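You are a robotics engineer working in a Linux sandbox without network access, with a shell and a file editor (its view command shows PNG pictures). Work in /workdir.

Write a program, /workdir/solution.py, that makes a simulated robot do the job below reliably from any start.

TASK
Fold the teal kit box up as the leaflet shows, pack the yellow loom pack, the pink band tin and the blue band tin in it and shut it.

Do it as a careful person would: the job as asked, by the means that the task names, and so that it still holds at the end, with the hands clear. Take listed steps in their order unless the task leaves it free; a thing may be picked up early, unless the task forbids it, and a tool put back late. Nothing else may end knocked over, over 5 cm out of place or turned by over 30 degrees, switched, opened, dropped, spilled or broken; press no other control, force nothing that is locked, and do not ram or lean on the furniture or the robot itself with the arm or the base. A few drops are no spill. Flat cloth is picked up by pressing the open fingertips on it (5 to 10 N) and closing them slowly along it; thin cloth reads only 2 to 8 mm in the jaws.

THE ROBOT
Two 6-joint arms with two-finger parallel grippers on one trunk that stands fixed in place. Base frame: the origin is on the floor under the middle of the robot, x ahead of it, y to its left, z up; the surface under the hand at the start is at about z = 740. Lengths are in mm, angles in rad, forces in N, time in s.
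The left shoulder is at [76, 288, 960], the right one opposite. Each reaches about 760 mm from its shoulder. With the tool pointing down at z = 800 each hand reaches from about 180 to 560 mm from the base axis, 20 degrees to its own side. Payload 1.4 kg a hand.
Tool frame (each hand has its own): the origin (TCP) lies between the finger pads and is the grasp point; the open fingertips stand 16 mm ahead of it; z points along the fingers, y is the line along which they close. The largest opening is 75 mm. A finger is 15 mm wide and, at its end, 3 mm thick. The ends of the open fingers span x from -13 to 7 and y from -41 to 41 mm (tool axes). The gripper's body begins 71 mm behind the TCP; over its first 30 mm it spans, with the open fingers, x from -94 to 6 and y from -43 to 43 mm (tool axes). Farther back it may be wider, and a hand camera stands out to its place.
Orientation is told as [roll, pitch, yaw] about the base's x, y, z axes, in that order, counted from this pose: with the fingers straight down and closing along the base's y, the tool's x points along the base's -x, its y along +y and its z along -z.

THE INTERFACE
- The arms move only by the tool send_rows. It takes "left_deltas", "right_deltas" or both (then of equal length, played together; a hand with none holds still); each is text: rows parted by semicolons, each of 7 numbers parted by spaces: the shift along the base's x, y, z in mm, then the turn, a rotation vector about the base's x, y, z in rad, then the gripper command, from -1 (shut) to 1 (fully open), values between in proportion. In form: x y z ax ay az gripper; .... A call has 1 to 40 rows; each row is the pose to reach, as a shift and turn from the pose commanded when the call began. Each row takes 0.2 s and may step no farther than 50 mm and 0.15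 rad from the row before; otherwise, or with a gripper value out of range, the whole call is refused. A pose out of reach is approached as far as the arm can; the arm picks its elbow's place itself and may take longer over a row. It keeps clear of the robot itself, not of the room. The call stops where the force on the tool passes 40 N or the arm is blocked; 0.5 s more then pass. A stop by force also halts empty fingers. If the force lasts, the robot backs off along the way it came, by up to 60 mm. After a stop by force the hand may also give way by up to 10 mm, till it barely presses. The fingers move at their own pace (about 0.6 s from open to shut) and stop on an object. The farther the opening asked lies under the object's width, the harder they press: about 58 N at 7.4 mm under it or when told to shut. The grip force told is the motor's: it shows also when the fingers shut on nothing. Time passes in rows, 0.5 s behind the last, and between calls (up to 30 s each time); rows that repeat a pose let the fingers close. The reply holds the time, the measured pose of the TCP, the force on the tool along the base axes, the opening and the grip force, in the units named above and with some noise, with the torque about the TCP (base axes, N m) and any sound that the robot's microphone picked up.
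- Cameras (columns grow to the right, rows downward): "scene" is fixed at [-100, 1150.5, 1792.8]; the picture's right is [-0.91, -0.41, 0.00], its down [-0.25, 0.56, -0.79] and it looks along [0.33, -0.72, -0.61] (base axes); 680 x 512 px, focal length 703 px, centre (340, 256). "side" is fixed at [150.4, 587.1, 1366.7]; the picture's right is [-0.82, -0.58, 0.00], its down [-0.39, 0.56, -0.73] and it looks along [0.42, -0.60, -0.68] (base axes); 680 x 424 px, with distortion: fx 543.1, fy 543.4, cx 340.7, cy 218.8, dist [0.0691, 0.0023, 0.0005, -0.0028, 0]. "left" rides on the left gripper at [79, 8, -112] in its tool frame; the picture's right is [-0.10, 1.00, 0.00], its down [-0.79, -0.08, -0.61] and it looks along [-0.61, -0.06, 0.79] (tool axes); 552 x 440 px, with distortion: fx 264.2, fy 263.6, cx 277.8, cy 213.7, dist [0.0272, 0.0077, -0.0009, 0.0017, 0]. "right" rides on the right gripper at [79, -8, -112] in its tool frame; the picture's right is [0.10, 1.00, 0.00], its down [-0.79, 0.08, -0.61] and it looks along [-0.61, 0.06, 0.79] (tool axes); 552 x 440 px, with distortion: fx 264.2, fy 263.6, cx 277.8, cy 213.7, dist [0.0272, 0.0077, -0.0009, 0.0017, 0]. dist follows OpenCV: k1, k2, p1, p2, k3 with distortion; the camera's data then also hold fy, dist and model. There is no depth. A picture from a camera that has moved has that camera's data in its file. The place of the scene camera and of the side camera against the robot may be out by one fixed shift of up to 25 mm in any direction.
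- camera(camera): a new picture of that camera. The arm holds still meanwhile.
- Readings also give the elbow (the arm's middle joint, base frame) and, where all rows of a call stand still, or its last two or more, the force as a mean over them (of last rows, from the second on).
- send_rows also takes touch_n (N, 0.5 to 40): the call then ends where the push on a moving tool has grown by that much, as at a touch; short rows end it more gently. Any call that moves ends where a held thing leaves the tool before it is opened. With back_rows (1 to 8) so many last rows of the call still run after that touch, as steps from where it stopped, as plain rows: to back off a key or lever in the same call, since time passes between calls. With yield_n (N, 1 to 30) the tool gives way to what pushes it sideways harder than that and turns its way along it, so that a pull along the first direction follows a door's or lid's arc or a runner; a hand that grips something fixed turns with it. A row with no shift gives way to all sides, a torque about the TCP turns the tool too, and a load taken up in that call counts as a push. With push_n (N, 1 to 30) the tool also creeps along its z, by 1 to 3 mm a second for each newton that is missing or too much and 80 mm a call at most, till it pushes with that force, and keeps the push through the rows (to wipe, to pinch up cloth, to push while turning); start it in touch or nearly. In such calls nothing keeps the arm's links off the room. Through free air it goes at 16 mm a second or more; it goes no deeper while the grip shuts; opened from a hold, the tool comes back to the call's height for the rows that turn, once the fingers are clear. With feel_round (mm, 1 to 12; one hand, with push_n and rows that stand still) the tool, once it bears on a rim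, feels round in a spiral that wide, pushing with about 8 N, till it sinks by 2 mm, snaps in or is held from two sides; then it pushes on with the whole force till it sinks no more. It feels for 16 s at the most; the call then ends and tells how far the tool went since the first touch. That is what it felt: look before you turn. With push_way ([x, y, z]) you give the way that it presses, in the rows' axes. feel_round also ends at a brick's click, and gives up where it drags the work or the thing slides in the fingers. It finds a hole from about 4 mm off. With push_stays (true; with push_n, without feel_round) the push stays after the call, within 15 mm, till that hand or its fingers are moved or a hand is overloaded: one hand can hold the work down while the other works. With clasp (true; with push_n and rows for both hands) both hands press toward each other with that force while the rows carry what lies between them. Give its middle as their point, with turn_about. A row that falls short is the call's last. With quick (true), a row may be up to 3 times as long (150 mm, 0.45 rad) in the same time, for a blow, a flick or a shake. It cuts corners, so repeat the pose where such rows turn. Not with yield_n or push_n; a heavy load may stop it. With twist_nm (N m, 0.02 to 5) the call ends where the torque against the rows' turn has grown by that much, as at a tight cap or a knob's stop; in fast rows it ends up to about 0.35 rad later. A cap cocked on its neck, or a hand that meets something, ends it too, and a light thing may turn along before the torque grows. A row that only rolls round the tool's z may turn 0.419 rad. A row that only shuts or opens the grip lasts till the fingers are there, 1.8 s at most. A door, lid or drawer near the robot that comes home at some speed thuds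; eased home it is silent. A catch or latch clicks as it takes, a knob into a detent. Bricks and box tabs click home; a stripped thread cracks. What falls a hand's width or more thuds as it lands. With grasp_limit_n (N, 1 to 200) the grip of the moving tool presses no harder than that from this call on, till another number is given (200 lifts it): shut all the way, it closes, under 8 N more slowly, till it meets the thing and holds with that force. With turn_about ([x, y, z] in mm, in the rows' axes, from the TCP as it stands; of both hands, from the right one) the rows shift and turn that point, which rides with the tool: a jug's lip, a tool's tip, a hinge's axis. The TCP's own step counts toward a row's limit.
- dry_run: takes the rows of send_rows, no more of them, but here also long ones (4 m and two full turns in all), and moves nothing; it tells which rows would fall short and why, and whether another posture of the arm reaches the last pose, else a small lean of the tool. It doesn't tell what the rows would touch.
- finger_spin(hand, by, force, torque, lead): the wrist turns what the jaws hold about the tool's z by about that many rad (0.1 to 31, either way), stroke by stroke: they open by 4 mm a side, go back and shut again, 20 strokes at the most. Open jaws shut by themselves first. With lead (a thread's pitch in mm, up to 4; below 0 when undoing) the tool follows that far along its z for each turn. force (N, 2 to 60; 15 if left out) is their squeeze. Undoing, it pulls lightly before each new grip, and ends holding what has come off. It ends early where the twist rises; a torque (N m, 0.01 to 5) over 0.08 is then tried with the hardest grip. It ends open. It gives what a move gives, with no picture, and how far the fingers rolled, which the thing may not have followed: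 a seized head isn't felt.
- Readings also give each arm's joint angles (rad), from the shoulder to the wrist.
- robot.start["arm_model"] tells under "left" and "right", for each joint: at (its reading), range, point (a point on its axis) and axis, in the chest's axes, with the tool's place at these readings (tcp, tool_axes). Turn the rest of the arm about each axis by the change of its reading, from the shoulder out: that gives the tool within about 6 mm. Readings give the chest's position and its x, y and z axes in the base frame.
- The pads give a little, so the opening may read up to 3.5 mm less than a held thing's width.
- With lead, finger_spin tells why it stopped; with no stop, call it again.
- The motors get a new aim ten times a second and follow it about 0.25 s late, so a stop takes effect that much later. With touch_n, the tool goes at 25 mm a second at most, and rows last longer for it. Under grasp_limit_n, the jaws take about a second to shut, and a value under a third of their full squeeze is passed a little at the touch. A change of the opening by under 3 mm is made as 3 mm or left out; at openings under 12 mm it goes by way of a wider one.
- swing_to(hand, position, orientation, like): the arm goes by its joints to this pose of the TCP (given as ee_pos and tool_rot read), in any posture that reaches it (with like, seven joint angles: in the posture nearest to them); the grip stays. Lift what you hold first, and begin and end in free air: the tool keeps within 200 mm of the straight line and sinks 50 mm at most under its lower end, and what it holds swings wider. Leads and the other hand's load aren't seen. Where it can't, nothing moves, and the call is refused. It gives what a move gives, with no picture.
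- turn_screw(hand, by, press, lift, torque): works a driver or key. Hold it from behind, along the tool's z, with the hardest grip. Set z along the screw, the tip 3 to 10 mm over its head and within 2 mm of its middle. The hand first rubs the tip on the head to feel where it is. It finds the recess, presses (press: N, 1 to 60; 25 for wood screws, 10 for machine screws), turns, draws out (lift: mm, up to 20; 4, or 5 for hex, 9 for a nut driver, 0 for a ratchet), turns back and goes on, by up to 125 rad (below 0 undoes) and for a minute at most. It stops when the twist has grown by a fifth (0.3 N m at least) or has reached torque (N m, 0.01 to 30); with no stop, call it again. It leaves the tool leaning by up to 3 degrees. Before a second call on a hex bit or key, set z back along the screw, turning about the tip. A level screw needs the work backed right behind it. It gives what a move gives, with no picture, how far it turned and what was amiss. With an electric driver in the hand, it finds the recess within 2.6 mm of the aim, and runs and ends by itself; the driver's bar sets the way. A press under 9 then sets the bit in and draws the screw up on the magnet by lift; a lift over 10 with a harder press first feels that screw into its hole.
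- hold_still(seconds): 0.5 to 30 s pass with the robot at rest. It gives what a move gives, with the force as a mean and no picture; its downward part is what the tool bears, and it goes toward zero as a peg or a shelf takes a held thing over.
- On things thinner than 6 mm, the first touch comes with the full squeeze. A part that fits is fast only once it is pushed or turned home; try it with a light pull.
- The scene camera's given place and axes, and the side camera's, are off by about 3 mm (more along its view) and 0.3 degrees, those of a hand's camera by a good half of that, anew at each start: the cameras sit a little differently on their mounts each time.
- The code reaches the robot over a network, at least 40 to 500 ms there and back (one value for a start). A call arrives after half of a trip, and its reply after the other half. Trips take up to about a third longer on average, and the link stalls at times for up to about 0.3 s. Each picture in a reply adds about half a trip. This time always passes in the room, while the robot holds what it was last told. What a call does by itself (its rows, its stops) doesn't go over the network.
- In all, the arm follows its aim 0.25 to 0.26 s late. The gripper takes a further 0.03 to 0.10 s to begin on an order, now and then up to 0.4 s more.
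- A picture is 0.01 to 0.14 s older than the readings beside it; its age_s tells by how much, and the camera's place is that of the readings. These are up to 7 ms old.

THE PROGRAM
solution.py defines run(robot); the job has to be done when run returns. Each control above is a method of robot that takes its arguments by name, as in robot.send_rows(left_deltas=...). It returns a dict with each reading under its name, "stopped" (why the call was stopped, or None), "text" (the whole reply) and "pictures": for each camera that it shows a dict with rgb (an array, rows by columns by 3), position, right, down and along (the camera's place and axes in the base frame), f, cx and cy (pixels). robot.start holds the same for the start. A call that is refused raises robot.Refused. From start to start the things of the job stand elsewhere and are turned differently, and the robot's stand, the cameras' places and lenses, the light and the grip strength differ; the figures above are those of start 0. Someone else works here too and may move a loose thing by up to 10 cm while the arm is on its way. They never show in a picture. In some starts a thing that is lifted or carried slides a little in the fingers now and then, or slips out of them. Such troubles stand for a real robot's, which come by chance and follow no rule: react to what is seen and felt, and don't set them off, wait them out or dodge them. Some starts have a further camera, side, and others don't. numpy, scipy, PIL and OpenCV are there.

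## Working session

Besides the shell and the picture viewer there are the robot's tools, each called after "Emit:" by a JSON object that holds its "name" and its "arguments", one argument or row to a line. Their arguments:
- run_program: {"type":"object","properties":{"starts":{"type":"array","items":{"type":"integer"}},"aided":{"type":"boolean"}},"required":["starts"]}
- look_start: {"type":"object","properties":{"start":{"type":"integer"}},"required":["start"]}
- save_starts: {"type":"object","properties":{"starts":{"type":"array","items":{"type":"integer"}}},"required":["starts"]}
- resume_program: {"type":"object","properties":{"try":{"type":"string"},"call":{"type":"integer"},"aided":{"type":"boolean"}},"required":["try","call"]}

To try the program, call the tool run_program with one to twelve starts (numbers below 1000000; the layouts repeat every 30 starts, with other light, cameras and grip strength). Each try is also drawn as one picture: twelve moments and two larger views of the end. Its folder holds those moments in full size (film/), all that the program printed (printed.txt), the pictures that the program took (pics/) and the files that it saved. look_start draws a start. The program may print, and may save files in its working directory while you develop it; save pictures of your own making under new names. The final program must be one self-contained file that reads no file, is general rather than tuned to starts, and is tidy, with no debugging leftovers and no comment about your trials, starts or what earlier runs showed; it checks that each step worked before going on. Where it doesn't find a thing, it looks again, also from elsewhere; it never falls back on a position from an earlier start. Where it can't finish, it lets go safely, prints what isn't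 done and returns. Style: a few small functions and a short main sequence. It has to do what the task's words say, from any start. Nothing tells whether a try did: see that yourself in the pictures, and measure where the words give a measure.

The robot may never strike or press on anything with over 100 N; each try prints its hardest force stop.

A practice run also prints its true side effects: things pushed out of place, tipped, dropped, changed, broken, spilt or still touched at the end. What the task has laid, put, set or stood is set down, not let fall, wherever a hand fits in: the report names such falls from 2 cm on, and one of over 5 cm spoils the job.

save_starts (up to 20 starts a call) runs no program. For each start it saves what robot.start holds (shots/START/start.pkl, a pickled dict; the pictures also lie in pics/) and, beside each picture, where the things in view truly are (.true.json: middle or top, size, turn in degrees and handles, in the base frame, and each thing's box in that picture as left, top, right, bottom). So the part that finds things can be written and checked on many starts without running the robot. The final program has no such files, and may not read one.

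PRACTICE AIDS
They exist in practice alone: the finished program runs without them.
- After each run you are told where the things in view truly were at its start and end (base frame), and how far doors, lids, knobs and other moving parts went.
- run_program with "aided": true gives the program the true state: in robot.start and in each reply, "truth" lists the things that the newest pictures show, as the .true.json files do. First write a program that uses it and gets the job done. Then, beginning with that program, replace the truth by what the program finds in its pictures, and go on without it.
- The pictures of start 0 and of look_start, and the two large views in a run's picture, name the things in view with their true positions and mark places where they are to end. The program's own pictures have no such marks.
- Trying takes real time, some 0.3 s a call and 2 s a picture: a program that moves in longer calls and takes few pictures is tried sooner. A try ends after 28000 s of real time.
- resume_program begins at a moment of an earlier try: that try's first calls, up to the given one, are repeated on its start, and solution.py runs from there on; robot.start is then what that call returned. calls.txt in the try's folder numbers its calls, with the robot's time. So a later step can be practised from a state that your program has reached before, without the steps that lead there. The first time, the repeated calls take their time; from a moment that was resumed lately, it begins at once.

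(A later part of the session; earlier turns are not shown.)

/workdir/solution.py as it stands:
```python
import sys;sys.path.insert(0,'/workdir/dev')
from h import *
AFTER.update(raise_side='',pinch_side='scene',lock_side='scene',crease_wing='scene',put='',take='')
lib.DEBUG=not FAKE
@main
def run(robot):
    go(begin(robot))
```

```bash
cd /workdir && ls && ls src bak dev && wc -l src/*.py && cat dev/build.py
```

```text
bak
dev
pics
runs
shots
solution.py
src
start0
bak:
solution_140.py
src_101
src_108
src_112
src_124
src_126
src_134
src_137
src_141
src_145
src_150

dev:
__pycache__
avg.npy
body.py
boxm.py
build.py
bw_stats.py
bx.py
cal.py
cal_fit.pkl
calfit.py
calmod.py
calobs.pkl
cl.sh
close_drv.py
e_walls_old.txt
ed.py
fake.py
fk.py
flat.py
fliptest.py
full.py
h.py
half.npy
kin.py
last.sh
lg.py
lib.py
maps.py
outline.py
pm.py
reach.py
refine.py
rig0.py
rig1.py
roll_stats.py
show.py
steps.py
steps_old.py
tr.py
util.py

src:
a_core.py
b_see.py
c_survey.py
d_hands.py
e_walls.py
f_sides.py
g_lid.py
h_goods.py
y_main.py
  361 src/a_core.py
  200 src/b_see.py
  100 src/c_survey.py
  145 src/d_hands.py
  130 src/e_walls.py
  131 src/f_sides.py
  118 src/g_lid.py
  161 src/h_goods.py
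  164 src/y_main.py
 1510 total
"""concatenates src into the final solution.py, without the debugging lines"""
import glob,re,sys
s=''.join(open(f).read() for f in sorted(glob.glob('/workdir/src/[a-y]_*.py')))
s=s.replace('DEBUG = False\n\n\n','')
s=''.join(l for l in s.splitlines(True) if 'DEBUG' not in l)
assert '\n\n\n\n' not in s
open(sys.argv[1] if len(sys.argv)>1 else '/workdir/solution.py','w').write(s)
print(len(s.splitlines()),'lines, longest',max(map(len,s.splitlines())))
```

```bash
cd /workdir && cp -r src bak/src_151 && python3 dev/build.py && wc solution.py && sed -n 1,420p solution.py
```

```text
1501 lines, longest 130
 1501  9127 68526 solution.py
"""Folds the teal kit box, packs the loom pack and the two tins in it and shuts it.

Lengths are in mm and angles in degrees, except for joint angles and rotation vectors (rad).
The box frame lies under the middle of the box's floor: x to the right, y toward the lid, z up.
Hand poses are those of the point between the fingertips, written for the right hand in the box
frame; for the left hand they are mirrored.
"""
import re

import cv2
import numpy as np
from numpy.linalg import inv, norm
from scipy.ndimage import map_coordinates
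from scipy.optimize import least_squares
from scipy.spatial.transform import Rotation

LEFT, RIGHT = -1, 1
NAME = {LEFT: "left", RIGHT: "right"}
TABLE = 740.0
CARD = 1.5
FREE = (0, 0, 0)


class Trouble(Exception):
    """A step did not work."""


class OutOfReach(Trouble):
    """A move was not begun, since the arm would not get there."""


# ---------------------------------------------------------------- poses

def pose(turn=(0, 0, 0), at=(0, 0, 0)):
    matrix = np.eye(4)
    matrix[:3, :3] = cv2.Rodrigues(np.array(turn, float))[0]
    matrix[:3, 3] = at
    return matrix


def shift(x=0, y=0, z=0):
    return pose(at=(x, y, z))


def rx(angle):
    return pose((np.radians(angle), 0, 0))


def ry(angle):
    return pose((0, np.radians(angle), 0))


def rz(angle):
    return pose((0, 0, np.radians(angle)))


def sin(angle):
    return np.sin(np.radians(angle))


def cos(angle):
    return np.cos(np.radians(angle))


def heading(frame):
    return np.degrees(np.arctan2(frame[1, 0], frame[0, 0]))


def apply(frame, points):
    return np.asarray(points) @ frame[:3, :3].T + frame[:3, 3]


def difference(a, b):
    """The shift and the rotation vector that lead from pose a to pose b."""
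    return b[:3, 3] - a[:3, 3], Rotation.from_matrix(b[:3, :3] @ a[:3, :3].T).as_rotvec()


def blend(a, b, share):
    way, turn = difference(a, b)
    return shift(*(a[:3, 3] + way * share)) @ pose(turn * share) @ shift(*-a[:3, 3]) @ a


def steps(a, b, longest, widest):
    way, turn = difference(a, b)
    return int(max(norm(way) / longest, norm(turn) / widest)) + 1


def hand(x=0, y=0, z=0, yaw=0, out=0, front=0):
    """A hand pose. At yaw 0 the camera is in front and the fingers close along x; at 90 it is
    on the outer side. The hand's body leans outward by `out` and to the front by `front`."""
    return shift(x, y, z) @ ry(out) @ rx(front) @ rz(yaw + 90) @ ry(180)


def back(target, distance):
    """The same pose, drawn back along the fingers."""
    return target @ shift(0, 0, -distance)


def mirrored(side, target):
    return np.diag([side, 1, 1, 1.0]) @ target @ np.diag([1, side, 1, 1.0])


TIP = shift(0, 0, 16)


# ---------------------------------------------------------------- the arms

class Arm:
    """One arm's kinematics, its calibration and what it was last told."""

    JOINTS = [0, 1, 3, 4, 5, 6]
    STIFFNESS = np.array([80, 80, 80, 10, 10, 10.0])
    FRICTION = np.array([0.18, 0.42, 0.35, 0.055, 0.048, 0.042])
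    FARTHEST = 110  # with its command much farther off than this, the arm counts as blocked
    # How far joint zeros, the arm's base and its camera's mount may lie from their stated places.
    SPREAD = np.r_[np.radians([1.5, 1, 1, 4, 3, 3, 0.6, 0.9, 3]), 30, 30, 6, np.radians([0.2] * 3), [1.3] * 3]

    def __init__(self, side, start):
        self.side, self.name = side, NAME[side]
        model, chest = start["arm_model"][self.name], np.array(start["chest position"])
        self.home, self.range, points, axes = (np.array(model[key])[self.JOINTS]
                                               for key in ("at", "range", "point", "axis"))
        self.points, self.axes = points + chest, axes / norm(axes, axis=1)[:, None]
        self.tool = pose(Rotation.from_matrix(np.array(model["tool_axes"]).T).as_rotvec(), model["tcp"] + chest)
        self.error, self.sightings = np.zeros(18), []
        self.drift, self.told, self.adrift = np.zeros(6), 75.0, False
        self.read(start)
        self.rest(self.reading)

    def chain(self, q):
        """The TCP's pose at joint angles q, and each joint's place and axis."""
        frame, points, axes = np.eye(4), [], []
        for point, axis, angle in zip(self.points, self.axes, q - self.home):
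            points.append(apply(frame, point))
            axes.append(frame[:3, :3] @ axis)
            joint = pose(axis * angle)
            joint[:3, 3] = point - joint[:3, :3] @ point
            frame = frame @ joint
        return frame @ self.tool, np.array(points), np.array(axes)

    def solve(self, target, q):
        """Joint angles near q for a TCP pose, and by how much they miss it."""
        for _ in range(40):
            tcp, points, axes = self.chain(q)
            way, turn = difference(tcp, target)
            miss = np.r_[way, 200 * turn]
            if norm(miss) < 0.03:
                break
            jacobian = np.hstack([np.cross(axes, tcp[:3, 3] - points), 200 * axes]).T
            change = np.linalg.solve(jacobian.T @ jacobian + 25 * np.eye(6), jacobian.T @ miss)
            q = q + change * min(1, 0.4 / np.abs(change).max())
        return q, norm(miss)

    def base(self, error=None):
        error = self.error if error is None else error
        return shift(350, 0, TABLE) @ pose(error[6:9], error[9:12]) @ shift(-350, 0, -TABLE)

    def tcp(self, q, error=None):
        """Where the TCP truly is when the joints read q."""
        error = self.error if error is None else error
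        return self.base(error) @ self.chain(q + error[:6])[0]

    def tip(self):
        return self.tcp(self.q) @ TIP

    def reach(self, tip, q, margin=0.01):
        """Joint readings near q that bring the fingertips to a pose, or None."""
        q, miss = self.solve(inv(self.base()) @ tip @ inv(TIP), q + self.error[:6])
        q = q - self.error[:6]
        inside = np.all(q > self.range[:, 0] + margin) and np.all(q < self.range[:, 1] - margin)
        return q if miss < 1 and inside else None

    def levers(self, q):
        """Joint torques per newton at the fingertips."""
        tcp, points, axes = self.chain(q)
        return np.cross(axes, (tcp @ TIP)[:3, 3] - points) / 1000

    def lag(self, q, push):
        """How far the soft joints must be told beyond q to rest there and push so hard."""
        return (self.levers(q) @ push + self.drift * self.FRICTION) / self.STIFFNESS

    def plan(self, tip, push):
        """Works out the TCP pose to command for the next row."""
        q = self.reach(tip, self.goal)
        if q is None:
            raise OutOfReach(f"the {self.name} hand cannot reach far enough")
        self.drift = np.clip(self.drift + (q - self.goal) / 0.003, -1, 1)
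        self.goal, self.aim, self.push = q, tip, push
        tcp = self.chain(q)[0]
        for _ in range(3):
            self.planned = self.chain(q + self.lag(q, push))[0]
            push = push * min(1, self.FARTHEST / norm(difference(tcp, self.planned)[0] + 1e-6))

    def words(self, command, width):
        """A row as the robot takes it."""
        return " ".join(f"{v:.4f}" for v in np.r_[(*difference(self.command, command), width / 37.5 - 1)])

    def read(self, reply):
        turn = Rotation.from_euler("xyz", reply[self.name + "_tool_rot"]).as_rotvec()
        self.reading = pose(turn, reply[self.name + "_ee_pos"]) @ ry(180)
        self.q = self.solve(self.reading, np.array(reply[self.name + "_joint angles"])[self.JOINTS])[0]
        self.opening = reply[self.name + "_grip_width"]

    def rest(self, command):
        """Drops what was planned: the next move starts from where the hand is."""
        self.command = self.planned = command
        self.goal, self.aim, self.push, self.width = self.q, self.tip(), np.zeros(3), self.told

    def learn(self, mount, camera):
        """Refits the calibration with one more true pose of the hand's camera; returns the worst misfit."""
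        self.sightings.append((self.q, mount, camera))

        def misfit(scaled):
            error, parts = scaled * self.SPREAD, [scaled]
            for q, mount, camera in self.sightings:
                to_tip = inv(mount) @ TIP
                way, turn = difference(self.camera(q, mount, error) @ to_tip, camera @ to_tip)
                parts += [way, 220 * turn]
            return np.concatenate(parts)

        fit = least_squares(misfit, self.error / self.SPREAD, loss="soft_l1", f_scale=2, max_nfev=8)
        self.correct(fit.x * self.SPREAD)
        return np.abs(fit.fun[18:]).max()

    def correct(self, error):
        self.error = error
        self.aim = self.tcp(self.goal) @ TIP

    def camera(self, q, mount, error=None):
        error = self.error if error is None else error
        return self.tcp(q, error) @ mount @ pose(error[12:15], error[15:])


def leg(arms, goals, step):
    """The rows that lead the arms to their goals: in each, a TCP command and an opening for each arm."""
    goals = dict(zip(arms, goals))
    count = max(max(steps(arm.aim, target, step, 0.1), int(abs(width - arm.width) / 13) + 1, int(norm(push - arm.push) / 2.6) + 1)
                for arm, (target, width, push) in goals.items())
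    for left in range(count, 0, -1):
        for arm, (target, width, push) in goals.items():
            arm.width += (width - arm.width) / left
            arm.plan(blend(arm.aim, target, 1 / left), arm.push + (push - arm.push) / left)
        yield {arm: (arm.planned, arm.width) for arm in arms}


def spaced(rows):
    """The same rows, with more put in where a step would be longer than the robot allows."""
    last, fine = {arm: arm.command for arm in rows[0]}, []
    for row in rows:
        parts = max(steps(last[arm], command, 48, 0.145) for arm, (command, _) in row.items())
        fine += [{arm: (blend(last[arm], command, part / parts), width) for arm, (command, width) in row.items()}
                 for part in range(1, parts + 1)]
        last = {arm: command for arm, (command, _) in row.items()}
    return fine


class Rig:
    """The robot, and what is known of the job: the box's pose and folds, the station where it is folded,
    the hand that holds it, the sounds heard, the places of the goods, which one the right hand carries and how."""

    def __init__(self, robot):
        self.robot = robot
        self.arms = {side: Arm(side, robot.start) for side in NAME}
        self.box, self.folds, self.station = np.eye(4), {}, None
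        self.holder, self.heard = None, ""
        self.places, self.lifted, self.goods_edge = {}, set(), 0
        self.load, self.grip = None, None

    def aim(self, side):
        return mirrored(side, inv(self.box) @ self.arms[side].aim)

    def tip(self, side):
        return mirrored(side, inv(self.box) @ self.arms[side].tip())

    def move(self, side, *keys, step=12, wait=1, **options):
        """Leads a hand through keys: each a pose, or (pose, opening) or (pose, opening, push)."""
        self.together({side: keys}, step, wait, **options)

    def attempt(self, side, *keys, **options):
        """A move that may be out of reach; tells whether it was made."""
        try:
            self.move(side, *keys, **options)
        except OutOfReach:
            return False
        return True

    def together(self, keys, step=12, wait=1, **options):
        """The same for one or both hands; they arrive at their keys at the same time."""
        arms = [self.arms[side] for side in keys]
        try:
            rows = [row for goals in zip(*keys.values()) for row in leg(arms, map(self.goal, arms, goals), step)]
            rows += rows[-1:] * wait
            while rows:
                rows = self.send(spaced(rows), options)
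        except Trouble:
            for arm in arms:
                arm.rest(arm.command)
            raise

    def goal(self, arm, key):
        """A key's pose, opening and push in the base frame; what it leaves out stays as it is."""
        target, width, push = (*key, None)[:3] if isinstance(key, tuple) else (key, None, None)
        return (self.box @ mirrored(arm.side, target), arm.width if width is None else min(width, 75),
                arm.push if push is None else self.box[:3, :3] @ np.multiply(push, (arm.side, 1, 1)))

    def send(self, rows, options):
        """Plays as many rows as one call takes; returns those that are left."""
        deltas = {arm.name + "_deltas": ";".join(arm.words(*row[arm]) for row in rows[:40]) for arm in rows[0]}
        if "fall short" in self.robot.dry_run(**deltas)["text"]:
            raise OutOfReach("a move would fall short")
        reply = self.robot.send_rows(**deltas, **options)
        self.heard += reply["text"]
        stop = re.search(r"row (\d+)", reply["stopped"] or "")
        played = min(int(stop[1]) if stop else 40, len(rows))
        for arm, order in rows[played - 1].items():
            arm.command, arm.told = order
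        orders = {arm: (arm.command, arm.told) for arm in self.arms.values()}
        for arm in orders:
            before = arm.reading
            arm.read(reply)
            if reply["stopped"]:
                arm.command, arm.adrift = arm.reading if arm in rows[0] else before, True
        if not reply["stopped"]:
            return rows[played:]
        # Card that slides out from between open fingers ends a call too; the move then simply goes on.
        if any(f"({arm.name} hand): the held thing left" in reply["stopped"] and arm.told > 2 for arm in rows[0]):
            return [{**orders, **row} for row in rows[played - 1:]]
        for arm in orders:
            arm.rest(arm.command)
        raise Trouble(reply["stopped"])

    def anchor(self, side):
        """After a stop the commanded pose is only roughly known: this sets it anew, in free air."""
        arm = self.arms[side]
        if arm.adrift:
            turn = Rotation.from_matrix((arm.command @ ry(180))[:3, :3]).as_euler("xyz")
            arm.read(self.robot.swing_to(hand=arm.name, position=arm.command[:3, 3].tolist(), orientation=turn.tolist(),
                                         like=np.insert(arm.q, 2, 0).tolist()))
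            arm.adrift = False

    def grasp(self, side, force=200):
        """Shuts the fingers with no more than that force; returns the opening."""
        self.move(side, (self.aim(side), 0), wait=3, grasp_limit_n=force)
        for _ in range(4):
            before = self.arms[side].opening
            self.move(side, self.aim(side), wait=0)
            if before - self.arms[side].opening < 0.5:
                break
        return self.arms[side].opening

    def view(self, camera):
        """A new picture of a hand's camera (given by its side) or of a fixed one (by name)."""
        name = NAME.get(camera, camera)
        if camera in NAME:
            self.anchor(camera)
        view = View(self.robot.camera(camera=name)["pictures"][name])
        if camera in NAME:
            arm = self.arms[camera]
            view.mount = inv(arm.reading) @ view.pose
            view.pose = arm.camera(arm.q, view.mount)
        return view


# ---------------------------------------------------------------- the box's shape

def symmetric(half):
    return half + [(-x, y) for x, y in reversed(half)]


def blank_panels():
    """For each panel of the flat blank: its parent, a point of its crease, its way out, its rim."""
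    panels = {
        "floor": (None, (0, 0), (0, 1), symmetric([(85.7, -51), (85.7, 51)])),
        "front": ("floor", (0, -51), (0, -1), symmetric([(7.5, -94), (10.5, -101.2), (83.3, -101.2), (83.3, -51)])),
        "back": ("floor", (0, 51), (0, 1), symmetric([(83.3, 51), (83.3, 100), (77.2, 101)])),
        "lid": ("back", (0, 101), (0, 1), symmetric([(77.2, 101), (77.2, 200.6)])),
        "tuck": ("lid", (0, 200.6), (0, 1), symmetric([(72, 200.6), (72, 228), (65.6, 241.5), (52, 245.8)]))}
    ear = [(83.3, 53), (129.8, 56.7), (129.8, 83.8), (105, 98.3), (83.3, 99.6)]
    wing = [(77.2, 103.5), (86, 106), (96.4, 113), (107.5, 127), (118.5, 146), (118.5, 182), (77.2, 196.5)]
    for side in NAME:
        for name, parent, rim in (
                ("front ear", "front", [(x, -y) for x, y in ear]), ("back ear", "back", ear), ("wing", "lid", wing),
                ("outer", "floor", [(85.7, -52.6), (135.7, -52.6), (135.7, 52.6), (85.7, 52.6)]),
                ("top", ("outer", side), [(135.7, -48.8), (140.4, -48.6), (140.4, 48.6), (135.7, 48.8)]),
                ("inner", ("top", side), [(140.4, -48.6), (189, -45.7), (189, 45.7), (140.4, 48.6)])):
            rim = [(side * x, y) for x, y in rim]
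            panels[name, side] = parent, rim[0], (side, 0), rim
    return panels


def rim_samples(rim, spacing=3.0):
    """Points along a rim, each with the rim's direction and its outward normal."""
    rim = np.array(rim, float)
    sense = np.sign(cv2.contourArea(rim.astype(np.float32), True))
    for a, b in zip(rim, np.roll(rim, -1, 0)):
        along = (b - a) / norm(b - a)
        for t in np.linspace(0, 1, int(norm(b - a) / spacing) + 2)[:-1]:
            yield [*(a + t * (b - a)), 0], [*along, 0], [sense * along[1], -sense * along[0], 0]


PANELS = blank_panels()
RIMS = [np.array(list(rim_samples(panel[3]))) for panel in PANELS.values()]
OWNER = np.concatenate([np.full(len(rim), i) for i, rim in enumerate(RIMS)])
SAMPLES = np.concatenate(RIMS)


def panel_frames(folds):
    frames = {None: shift(z=CARD / 2)}
    for name, (parent, crease, way, _) in PANELS.items():
        turn = np.radians(folds.get(name, 0)) * np.array([way[1], -way[0], 0])
        frames[name] = frames[parent] @ shift(*crease) @ pose(turn) @ shift(*np.negative(crease))
    return np.array([frames[name] for name in PANELS])


def placed(frames, owner, points):
    return np.einsum("nij,nj->ni", frames[owner, :3, :3], points) + frames[owner, :3, 3]


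# ---------------------------------------------------------------- seeing the box
```

```bash
cd /workdir && sed -n 420,960p solution.py
```

```text
class View:
    """A picture with its camera. `card` is 1 on teal, -1 on the light table and 0 where unsure."""

    def __init__(self, picture):
        self.rgb = picture["rgb"].astype(np.float32)
        axes = np.array([picture["right"], picture["down"], picture["along"]]).T
        self.pose = pose(Rotation.from_matrix(axes).as_rotvec(), picture["position"])
        self.focal = np.array([picture["f"], picture.get("fy", picture["f"])])
        self.centre = np.array([picture["cx"], picture["cy"]])
        self.lens = picture.get("dist", np.zeros(5))
        smooth = cv2.GaussianBlur(self.rgb, (0, 0), 0.8) + 6
        cyan = smooth[..., 1:].mean(2)
        self.teal = (cyan - smooth[..., 0]) / (cyan + smooth[..., 0])
        light = np.clip((smooth[..., 0] - 70) / 25, 0, 1)
        self.card = np.clip((self.teal - 0.15) / 0.08, -light, 1)

    def project(self, points, camera=None):
        local = apply(inv(self.pose if camera is None else camera), points)
        depth = np.maximum(local[..., 2], 1)
        x, y = np.clip(local[..., 0] / depth, -3, 3), np.clip(local[..., 1] / depth, -3, 3)
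        k1, k2, p1, p2, k3 = self.lens
        r = x * x + y * y
        gain = 1 + r * (k1 + r * (k2 + r * k3))
        return np.stack([x * gain + 2 * p1 * x * y + p2 * (r + 2 * x * x),
                         y * gain + 2 * p2 * x * y + p1 * (r + 2 * y * y)], -1) * self.focal + self.centre


def pick(image, pixels, outside=0.0):
    return map_coordinates(image, [pixels[..., 1], pixels[..., 0]], order=1, cval=outside)


def beyond(name, folds):
    """Whether a panel moves with one of these folds."""
    return name is not None and (name in folds or beyond(PANELS[name][0], folds))


def filled(view, pixels, panels):
    """A mask of these panels, from the pixels of all rims."""
    mask = np.zeros(view.card.shape, np.uint8)
    for index in panels:
        cv2.fillPoly(mask, [np.int32(pixels[OWNER == index] * 8)], 1, shift=3)
    return mask


def cover(view, box, folds):
    """How much more card than table the picture shows where the box would be."""
    pixels = view.project(placed(box @ panel_frames(folds), OWNER, SAMPLES[:, 0]))
    return (view.card * filled(view, pixels, range(len(PANELS)))).sum()


def outline(view, box, folds, without=()):
    """The box's silhouette: for each point its panel, its place on that, its pixel and normal."""
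    shown = np.array([not beyond(name, without) for name in PANELS])
    frames = box @ panel_frames(folds)
    point, along, outward = SAMPLES[:, 0], SAMPLES[:, 1], SAMPLES[:, 2]
    at, ahead, outside, above = (view.project(placed(frames, OWNER, point + d)) for d in (0, along, outward, (0, 0, 1)))
    normal = (ahead - at)[:, ::-1] * (1, -1)
    normal /= norm(normal, axis=1)[:, None] + 1e-9
    normal *= np.sign(((outside - at) * normal).sum(1))[:, None]
    face = np.sign(((above - at) * normal).sum(1))[:, None] * CARD / 2
    mask = filled(view, at, np.flatnonzero(shown))
    at = at + face * (above - at)
    keep = np.all([pick(mask, at + d * normal, 1) == 0 for d in (2.5, 5)], 0) & shown[OWNER]
    return OWNER[keep], (point + face * (0, 0, 1))[keep], at[keep], normal[keep]


def agreement(view, box, folds):
    """How many points of the silhouette have card inside and table outside, less those reversed."""
    _, _, at, normal = outline(view, box, folds)
    return (pick(view.card, at - 3 * normal) - pick(view.card, at + 3 * normal)).sum() / 2


def search(view, box, folds, reach, turn, without=()):
    """The best pose of the box on the table within so many mm and degrees of the given one."""
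    while reach > 3:
        owner, points, at, normal = outline(view, box, folds, without)
        if len(owner) < 20:
            break
        some = np.linspace(0, len(owner) - 1, 150).astype(int)
        points = placed(panel_frames(folds), owner[some], points[some])
        count = 21 if reach > 40 else 9
        gap = 2 * reach / (count - 1) * view.focal[0] / norm(view.pose[:3, 3] - box[:3, 3])
        card = cv2.GaussianBlur(view.card, (0, 0), max(gap / 2.5, 1))
        steps = np.linspace(-reach, reach, count)
        ways = np.array([(x, y, 0) for x in steps for y in steps])
        best = []
        for angle in np.linspace(-turn, turn, count):
            pixels = view.project(apply(box @ rz(angle), points) + ways[:, None])
            across = normal[some] * max(gap * 0.6, 2.5)
            score = (pick(card, pixels - across) - pick(card, pixels + across)).sum(1)
            best.append((score.max(), angle, ways[score.argmax()]))
        _, angle, way = max(best, key=lambda each: each[0])
        box = shift(*way) @ box @ rz(angle)
        reach, turn = reach * 2.5 / (count - 1), turn * 3 / (count - 1)
    return box


def edges(view, at, normal, span):
    """Where the picture changes from card to table within `span` pixels of each point."""
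    steps = np.arange(-span - 3, span + 3.1, 0.5)
    line = at[:, None] + steps[:, None] * normal[:, None]
    teal, red = pick(view.teal, line, np.nan), pick(view.rgb[..., 0], line, np.nan)
    valid = (teal[:, :-12] - teal[:, 12:] > 0.15) & (red[:, 12:] > red[:, :-12] * 1.6 + 10) & (red[:, 12:] > 70)
    strength = np.nan_to_num(valid * (red[:, 7:-5] - red[:, 5:-7]))
    best = strength.argmax(1)
    ramp = np.take_along_axis(red, best[:, None] + np.arange(13), 1)
    low, high = ramp[:, :2].mean(1)[:, None], ramp[:, -2:].mean(1)[:, None]
    offset = steps[best] + 6.05 - 0.5 * np.clip((ramp - low) / (high - low + 1e-6), 0, 1).sum(1)
    return at + np.nan_to_num(offset)[:, None] * normal, (strength.max(1) > 8) & np.isfinite(offset)


def refine(view, box, folds, loose=(), camera_spread=(0.004, 1.2), box_spread=20.0):
    """Fits the camera's pose, the box's pose and the loose folds to the edges in the picture.
    Returns them with the number of edge points that agree."""
    spread = np.r_[np.repeat(camera_spread, 3), box_spread, box_spread, box_spread / 2, [15] * len(loose)]
    start, scaled, agreeing = view.pose, np.zeros(len(spread)), 0

    def state(scaled):
        x = scaled * spread
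        angles = {**folds, **{name: folds.get(name, 0) + d for name, d in zip(loose, x[9:])}}
        return start @ pose(x[:3], x[3:6]), box @ shift(x[6], x[7]) @ rz(x[8]), angles

    for span in (12, 7, 4, 2):
        view.pose, *shape = state(scaled)
        owner, points, at, normal = outline(view, *shape)
        target, found = edges(view, at, normal, span)
        if found.sum() < 25:
            agreeing = 0
            break
        owner, points, target, normal = owner[found], points[found], target[found], normal[found]

        def misfit(scaled):
            camera, place, angles = state(scaled)
            pixels = view.project(placed(place @ panel_frames(angles), owner, points), camera)
            off, soft = ((pixels - target) * normal).sum(1), max(span / 5, 0.5)
            return np.r_[np.sign(off) * np.sqrt(np.log1p((off / soft) ** 2)) * 0.4, scaled]

        fit = least_squares(misfit, scaled, method="lm", max_nfev=12 * len(scaled))
        scaled, agreeing = fit.x, int((np.abs(fit.fun[:len(owner)]) < 0.55).sum())
    view.pose = start
    return (*state(scaled), agreeing)


# ---------------------------------------------------------------- finding the blank

def spot(x, y, turn=0):
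    """A box frame at a place on the table, turned by so much from facing the robot."""
    return shift(x, y, TABLE) @ rz(turn - 90)


def seen_from(rig, side, frame):
    """Turns hand poses in another box frame into poses in the present one."""
    flip = np.diag([side, 1, 1, 1.0])
    return flip @ inv(rig.box) @ frame @ flip


def stand_aside(rig, *sides):
    keys = {}
    for side in sides:
        frame = spot(330, np.clip(rig.box[1, 3], 0, 200))
        keys[side] = [(seen_from(rig, side, frame) @ hand(260, -20, 170, 30, 5, 15), None, FREE)]
    rig.together(keys, step=40, wait=0)


def locate(rig, view, *loose, reach=110):
    """Finds the box anew in a picture and measures the loose folds; tells whether it is seen clearly."""
    fits = []
    for box in (rig.box, *(search(view, rig.box, rig.folds, reach, 25, without) for without in {(), loose})):
        folds = dict(rig.folds)
        for name in loose:
            folds[name] = max(range(-50, 140, 3), key=lambda angle: cover(view, box, {**folds, name: angle}))
        fits.append(refine(view, box, folds, loose))
    _, box, folds, agreeing = max(fits, key=lambda fit: fit[3])
    if agreeing > 115:
        rig.box, rig.folds = box, folds
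    return agreeing > 115


def look(rig, side, *loose):
    """Looks at the box with a hand's camera, if need be from a second place."""
    for place, reach in (((75, -40, 165, 25, 12, 20), 110), ((130, -20, 175, 45, 20, 20), 170)):
        frame = spot(np.clip(rig.box[0, 3], 365, 400), rig.box[1, 3])
        rig.move(side, (seen_from(rig, side, frame) @ hand(*place), 0, FREE), step=35, wait=2)
        if locate(rig, rig.view(side), *loose, reach=reach):
            return
    raise Trouble("the box is not seen clearly")


def find_blank(rig, views):
    """Searches the table that both hands reach, and takes the blank's rough pose from the picture that shows it best."""
    middle = spot(360, 130)
    found = [(search(view, middle, {}, 240, 60), view) for view in views]
    box, view = max(found, key=lambda each: agreement(each[1], each[0], {}))
    seen = agreement(view, box, {}) > 220
    rig.box = box if seen else middle
    return seen


def calibrate(rig, side):
    """Looks at the blank from several postures to learn where the hand truly is."""
    arm, misfit = rig.arms[side], 0
    frame = spot(np.clip(rig.box[0, 3] + 40, 365, 390), np.clip(rig.box[1, 3], 40, 160 if side == LEFT else 110))
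    for x, y, z, *turns in ((75, -40, 165, 25, 12, 20), (30, -30, 120, 0, 0, 15), (90, -20, 85, -10, 40, 5),
                            (30, 0, 70, 10, 0, 28), (60, -20, 110, 45, -5, 15), (110, 10, 80, 50, 25, 22),
                            (130, 30, 110, 90, 10, 10), (100, 0, 70, 90, 38, 10), (70, 20, 70, 70, 15, -8)):
        if not rig.attempt(side, (seen_from(rig, side, arm.base() @ frame) @ hand(x, y, z, *turns), 30), step=35, wait=2):
            continue
        view = rig.view(side)
        view.pose = rig.box @ inv(search(view, rig.box, {}, 40 if arm.sightings else 90, 10)) @ view.pose
        camera, _, _, agreeing = refine(view, rig.box, {}, camera_spread=(0.05, 15), box_spread=0.01)
        if agreeing > 110:
            misfit = arm.learn(view.mount, camera)
    stand_aside(rig, side)
    return len(arm.sightings) >= 6 and misfit < 12


def survey(rig):
    """Finds the blank and calibrates both arms on it; begins anew if it did not lie still meanwhile."""
    views = [View(picture) for picture in rig.robot.start["pictures"].values()]
    for _ in range(4):
        for arm in rig.arms.values():
            arm.sightings = []
            arm.correct(np.zeros(18))
        seen = find_blank(rig, views)
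        stand_aside(rig, LEFT, RIGHT)
        if seen and calibrate(rig, LEFT) and calibrate(rig, RIGHT):
            # The box was only roughly found: what both arms agree on as their offset is rather the box's.
            common = np.zeros(18)
            common[8:11] = np.mean([arm.error[8:11] for arm in rig.arms.values()], 0)
            rig.box = before = inv(rig.arms[LEFT].base(common)) @ rig.box
            for arm in rig.arms.values():
                arm.correct(arm.error - common)
            look(rig, LEFT)
            if steps(before, rig.box, 7, 0.05) == 1:
                return
        stand_aside(rig, LEFT, RIGHT)
        views = [rig.view(name) for name in rig.robot.start["pictures"]]
    raise Trouble("the flat box was not seen clearly")


# ---------------------------------------------------------------- holding and moving the box

READY = (190, -25, 110, 50, 25, 12)


def lowest(target, width=0):
    """How far the lowest corner of the fingertips lies under the point between them."""
    return -min((target[:3, :3] @ (x, y, 0))[2] for x in (-5, 6) for y in (-3 - width / 2, 3 + width / 2))


def on_card(target, width=0):
    return shift(z=CARD + lowest(target, width) - 1) @ target


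def press(rig, target, width, force):
    """Sets the right hand's fingertips down and presses."""
    rig.move(RIGHT, (back(shift(z=35) @ target, 55), width, FREE), shift(z=12) @ target, step=30, wait=0)
    rig.move(RIGHT, target, (target, None, (0, 0, -1.5)), (target, None, (0, 0, -force)), step=5)


def press_on(rig, x, y):
    """Holds flat card down with two fingertips, the right hand leaning out of the other's way."""
    turn = np.interp(rig.box[:2, 3].sum(), (500, 620), (0, -25))
    press(rig, on_card(shift(x, y) @ rz(turn) @ hand(yaw=90, out=38), 64), 64, 18)


def lift_off(rig, *sides):
    rig.together({side: [(rig.aim(side), None, FREE), shift(z=12) @ rig.aim(side),
                         back(shift(z=45) @ rig.aim(side), 25)] for side in sides}, step=25, wait=0)


def drag(rig, goal, sides=(LEFT, RIGHT), force=5):
    """Slides the open blank to a new place under the fingertips; they keep in front of a lid that stands."""
    starts, ends = {}, {}
    far = 1.5 if rig.folds.get("back", 0) > 60 else np.clip((rig.box[0, 3] - 290) / 100, 0, 1)
    for side in sides:
        turned = seen_from(rig, side, spot(0, 0)) @ hand(yaw=75, out=28, front=12 * far)
        turned[:3, 3] = 0
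        place = (112 - side * np.interp(rig.box[1, 3], (90, 170), (30, 0)), 25 - 35 * far, 0)
        starts[side] = shift(*place) @ on_card(turned)
        ends[side] = shift(*apply(seen_from(rig, side, goal), place)) @ on_card(turned)
    rig.together({side: [(back(at, 70), 0, FREE), shift(z=12) @ at] for side, at in starts.items()}, step=30, wait=0)
    rig.together({side: [at, (at, None, (0, 0, -1.5)), (at, None, (0, 0, -force))] for side, at in starts.items()}, step=5)
    keys = {}
    for side in sides:
        way, off = ends[side][:3, 3] - starts[side][:3, 3], rig.tip(side)[:3, 3] - starts[side][:3, 3]
        off, push = shift(*off[:2]), force * (0.36 * way / max(norm(way), 5) - (0, 0, 1))
        keys[side] = [(off @ starts[side], None, push), off @ ends[side]]
    rig.together(keys, step=12)
    rig.box = goal
    for side in sides:
        rig.arms[side].aim = rig.arms[side].tip()
    lift_off(rig, *sides)


def free_blank(rig):
    """The goods' board may lie on the blank's flap: holds the board and draws the blank away from it."""
    find_goods(rig, *GOODS)
    first, middle, last = sorted((place[:2, 3] for place in rig.places.values()), key=lambda at: at[1])
    across = (last - first)[::-1] * (48, -48) / norm(last - first)
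    beside = min((at + way for at in (first, middle, last) for way in (across, -across)),
                 key=lambda at: at[1] + 2 * max(abs(at[0] - 385), 65))

    for _ in range(3):
        gap = apply(rig.box, SAMPLES[:, 0])[:, 1].min() - last[1]
        if gap > 72:
            rig.goods_edge = last[1]
            return stand_aside(rig, RIGHT)
        press(rig, inv(rig.box) @ spot(*beside) @ hand(z=BOARD + 3, front=15), 0, 2.5)
        drag(rig, shift(0, 92 - gap) @ rig.box, [LEFT], 17)
        lift_off(rig, RIGHT)
        look(rig, LEFT)
    raise Trouble("the flat box did not come free of the board")


def bring(rig, goal, near=20):
    """Drags the blank till it is seen to lie near the goal."""
    for _ in range(3):
        if steps(rig.box, goal, near, near / 200) == 1:
            break
        drag(rig, goal)
        look(rig, LEFT)


def clamp(rig, side, grip):
    """Shuts the fingers on the front wall and presses the box on the table."""
    rig.move(side, (grip, 0), (grip, None, FREE), wait=2)
    if not 0.5 < rig.arms[side].opening < 3:
        raise Trouble("the front wall is not between the fingers")
    rig.move(side, (grip, None, (0, 0, -15)))
    rig.move(side, shift(0, (rig.tip(side) - grip)[1, 3]) @ grip, wait=0)
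    rig.holder = side


def let_go(rig):
    side, rig.holder = rig.holder, None
    if side:
        aim = rig.aim(side)
        rig.move(side, (aim, None, FREE), (aim, rig.arms[side].opening + 18), aim, back(aim, 55), hand(*READY), step=20, wait=0)


def hold(rig, side, grip=hand(47, -51, 38, 90, 48)):
    """Takes the box by its upright front wall."""
    if rig.holder != side:
        let_go(rig)
        rig.move(-side, hand(*READY), step=30, wait=0)
        look(rig, side)
        rig.move(side, (back(shift(z=40) @ grip, 30), 30, FREE), back(grip, 35), grip, step=20, wait=0)
        clamp(rig, side, grip)


def carry(rig, goal, *helpers):
    """Moves the held box just clear of the table."""
    keys = {}
    for side in (rig.holder, *helpers):
        grip = rig.aim(side)
        moved = seen_from(rig, side, goal) @ grip
        keys[side] = [(grip, None, FREE), shift(z=3) @ grip, shift(z=3) @ moved, moved,
                      (moved, None, (0, 0, -15 * (side == rig.holder)))]
    rig.together(keys, wait=2)
    rig.box = goal


def withdraw(rig):
    """After a trouble: the holding hand presses the box down again, the others draw back."""
    if rig.holder and rig.arms[rig.holder].opening < 0.5:
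        rig.holder = None
    if rig.load and rig.arms[RIGHT].opening < GOODS[rig.load][3] - 8:
        rig.load = None
    for side, arm in rig.arms.items():
        aim = rig.aim(side)
        if side == rig.holder:
            rig.move(side, (shift(z=37 - aim[2, 3]) @ aim, 0, (0, 0, -15)))
        elif aim[2, 3] < 160:
            width = 0 if side == RIGHT and rig.load else arm.opening + 18
            rise = shift(z=max(85 - aim[2, 3], 20))
            rig.move(side, (aim, width, FREE), wait=1)
            if not rig.attempt(side, back(aim, 20), rise @ back(aim, 45), wait=0):
                rig.attempt(side, rise @ aim, wait=0)
    for side in NAME:
        if side != rig.holder:
            rig.attempt(side, hand(*READY), step=25, wait=0)
            stand_aside(rig, side)


# ---------------------------------------------------------------- the front and back walls

def flip(rig, crease, y, length, grip):
    """Raises a flat flap on the left by the grip of one finger pad on its edge, and pinches it.
    The hand is turned so that the pad meets the edge with its lowest corner."""
    turned = hand(yaw=-12, out=4, front=3.5)

    def pad(reach, height):
        return shift(crease + reach, y, height + lowest(turned)) @ turned @ shift(0, 27.5)

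    def lead(*keys, step=4):
        """The right hand, which holds the card down, pushes against the left so that the card stays."""
        holding = [(rig.aim(RIGHT), None, (push[0] / 2, 0, -18)) for _, _, push in keys]
        rig.together({LEFT: keys, RIGHT: holding}, step)

    def stroke(force):
        rig.move(LEFT, (pad(length + 10, 12), 55, FREE), step=20, wait=0)
        rig.move(LEFT, pad(length + 9, 1), (pad(length + 8, -1), None, (0, 0, -2)), step=4)
        table = (rig.tip(LEFT) - pad(0, 0))[2, 3]

        def arc(angle, force, under=0):
            across = min(angle / 10, 1.5)
            push = (-force * cos(angle) - across * sin(angle), 0, across * cos(angle) - force * sin(angle))
            return pad(length * cos(angle), table + length * sin(angle) - under), None, push

        lead((pad(length, table), None, (-2, 0, -2)), (pad(length, table), None, (-force, 0, -2)))
        off = -3 - (rig.tip(LEFT) - pad(length, 0))[0, 3]
        rig.box = rig.box @ shift(off * (abs(off) < 9))
        lead(arc(0, force), arc(15, force), arc(32, force))
        return arc(45, 4, 2), arc(58, 2, 4), arc(72, 1, 9)

    for force in (9, 11):
        rig.move(LEFT, (pad(length + 10, 50), 55, FREE), step=35, wait=0)
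        # The first stroke only sets the edge off the table, so that the second takes it higher on the pad.
        stroke(force)
        lead((pad(length, 22), None, FREE), step=12)
        lead(*stroke(force - 2), step=5)
        lead((shift(-15) @ grip, None, FREE), (grip, 4, FREE), (grip, 0, FREE), (grip, 0, FREE), step=7)
        if 0.5 < rig.arms[LEFT].opening < 3:
            return
    raise Trouble("a flap did not come off the table")


def drop_flap(rig):
    aim = rig.aim(LEFT)
    rig.move(LEFT, (aim, None, FREE), (shift(14) @ aim, 50), back(shift(25) @ aim, 45), wait=0)


def start_back_wall(rig, goal):
    """Lifts the lid by a wing, takes the box to `goal` and there bends the back wall half way up."""
    grip = hand(77.2, 158, 20, 0, 6, 0)

    def held(wall, lid):
        return shift(0, 51 + 50 * cos(wall), 50 * sin(wall)) @ rx(lid) @ shift(0, -101) @ grip

    press_on(rig, 58, np.interp(rig.box[:2, 3].sum(), (520, 570), (120, 80)))
    flip(rig, 77.2, 168, 41.3, grip)
    rig.folds["wing", LEFT] = 43
    lift_off(rig, RIGHT)
    stand_aside(rig, RIGHT)
    rig.move(LEFT, *[seen_from(rig, LEFT, blend(rig.box, goal, share ** 2)) @ held(15 * share, 56 * share)
                     for share in np.linspace(0, 1, 8)])
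    rig.box = goal @ shift(0, -4)
    press_on(rig, 60, -5)
    rig.move(LEFT, (held(45, 56), None, (0, -0.5, 0.5)), (held(65, 56), None, (0, -1.5, 0.5)), (held(85, 56), None, (0, -2.2, 0)))
    rig.move(LEFT, (held(60, 52), None, FREE), held(38, 42), wait=0)
    drop_flap(rig)
    lift_off(rig, RIGHT)


def start_front_wall(rig):
    """Bends the front wall by its ear, far enough for a finger to get behind its edge."""
    grip, crease = hand(83.3, -77, 22, 0, 6, np.interp(rig.box[0, 3], (385, 415), (8, 14))), shift(0, -51)

    def held(wall):
        return crease @ rx(-wall) @ inv(crease) @ grip

    rig.move(LEFT, hand(140, -20, 110, 0, 6, 6), step=30, wait=0)
    press_on(rig, 60, -5)
    flip(rig, 83.3, -69, 46.5, grip)
    rig.folds["front ear", LEFT] = 45
    rig.move(LEFT, held(14), held(28), held(46), wait=2)
    rig.move(LEFT, held(22), wait=0)
    drop_flap(rig)
    lift_off(rig, RIGHT)


def fold_back_wall(rig):
    """Pushes the back wall so far over that it springs back to upright. The finger starts behind
    the lid, since it would bend the ear if it came behind the wall while that leans back."""
    def finger(y, z, ahead=0, down=0, out=50):
        return hand(64, y, z, 0, out, 3), 0, (0, -ahead, -down)

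    rig.move(LEFT, hand(*READY), step=30, wait=0)
    press_on(rig, 155, 0)
    rig.move(LEFT, (hand(180, 100, 70, 0, 35, 20), 0), hand(150, 112, 14, 0, 39, 16), step=25, wait=0)
    rig.move(LEFT, finger(112, 14), finger(105, 35), finger(85, 55, 0.7), finger(60, 65, 1.2), finger(46, 62, 1.5))
    rig.move(LEFT, finger(48, 42, 2.2), finger(38, 40, 2.6), finger(26, 36, 2.8, 1), finger(18, 28, 2.8, 2.5, 44),
             finger(14, 20, 3.8, 6, 30), finger(11, 13, 4.2, 8, 18), step=8)
    for force in range(9, 30):
        _, y, z = rig.tip(LEFT)[:3, 3]
        if np.degrees(np.arctan2(z, y - 51)) > 154:
            break
        rig.move(LEFT, finger(11, 13, min(3 + force / 7, 5), force, 18))
    rig.move(LEFT, finger(14, 20, 3, 6, 25), finger(16, 28, 1, 2, 40), finger(30, 38), finger(50, 42), finger(72, 40),
             hand(160, 85, 45, 0, 38, 17), wait=0)
    rig.move(LEFT, hand(190, 70, 70, 0, 35, 20), hand(*READY), step=25, wait=0)
    lift_off(rig, RIGHT)
    rig.folds.update({("wing", LEFT): 35, ("front ear", LEFT): 38, ("back ear", LEFT): -20, ("back ear", RIGHT): -20})


def raise_front_wall(rig):
    """Pushes the front wall upright with one finger and takes the box by it."""
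    def pad(wall, radius=49, front=16):
        return hand(52, -51 - radius * cos(wall), radius * sin(wall) - 10, 90, 38 + wall / 9, front) @ shift(0, -18)

    def arc(wall, across, along, *more):
        """The pad lifts the edge that it grips; a push along the wall would only slide the box."""
        return pad(wall, *more), None, rx(-wall)[:3, :3] @ (0, along, across)

    rig.move(LEFT, (hand(*READY), 36), step=30, wait=0)
    press(rig, on_card(hand(56, 9, front=42), 44), 44, 15)
    rig.move(LEFT, shift(45, 0, 55) @ pad(15, 62), shift(z=30) @ pad(15, 62), pad(15, 62), step=20, wait=0)
    sweep = arc(18, 0.5, 2), arc(30, 1.7, 1.5), arc(45, 2.6, 1), arc(60, 2.8, 0.5), arc(72, 2.8, 0), arc(90, 2.6, 0, 44, 5)
    rig.together({LEFT: sweep, RIGHT: [(rig.aim(RIGHT), None, (0, -1.5, -15))] * len(sweep)}, step=7)
    rig.folds["front"] = 90
    clamp(rig, LEFT, hand(52, -51, 36, 90, 48))
    lift_off(rig, RIGHT)


# ---------------------------------------------------------------- the ears and the side walls

BEHIND = hand(175, 100, 60, 0, 35, 20), hand(140, 100, 50, 0, 42, 14), hand(62, 90, 44, 0, 50, 3)


def fold_back_ear(rig, side):
    """Sweeps the ear round against its wall, with the fingertip low so that the wall stays up."""
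    sweep = [hand(x, y, z, 0, out, front) for x, y, z, out, front in (
        (175, 105, 60, 35, 20), (104, 105, 14, 46, 16), (105, 74, 13, 46, 16), (115, 54, 11, 44, 18), (115, 36, 11, 42, 20),
        (103, 20, 10, 40, 30), (86, 12, 9, 34, 40), (66, 15, 9, 26, 45), (52, 26, 9, 22, 45))]
    clear = hand(47, 12, 14, 0, 22, 45), hand(65, 0, 65, 0, 25, 40)
    rig.move(side, (hand(185, 0, 70, 45, 35, 15), 0, FREE), *sweep[:2], step=25, wait=0)
    rig.move(side, *sweep[2:6], step=10)
    if rig.tip(side)[1, 3] < 35:
        rig.move(side, *sweep[6:], step=10, wait=0)
    else:
        # The ear of a wall that leans forward digs into the flap. The last push leans the wall back.
        rig.move(side, sweep[3], hand(150, 50, 60, 0, 40, 25), hand(130, 0, 70, 0, 35, 35), *clear[::-1], step=15, wait=0)
    rig.move(side, (hand(47, 38, 9, 0, 22, 45), None, (0, 1, 0)), step=10, wait=2)
    rig.move(side, (clear[0], None, FREE), clear[1], step=15, wait=0)
    rig.folds["back ear", side] = 88
    look(rig, side, ("back ear", side))
    if rig.folds["back ear", side] < 30:
        raise Trouble("a back ear did not come round")
    rig.folds["back ear", side] = 88
```

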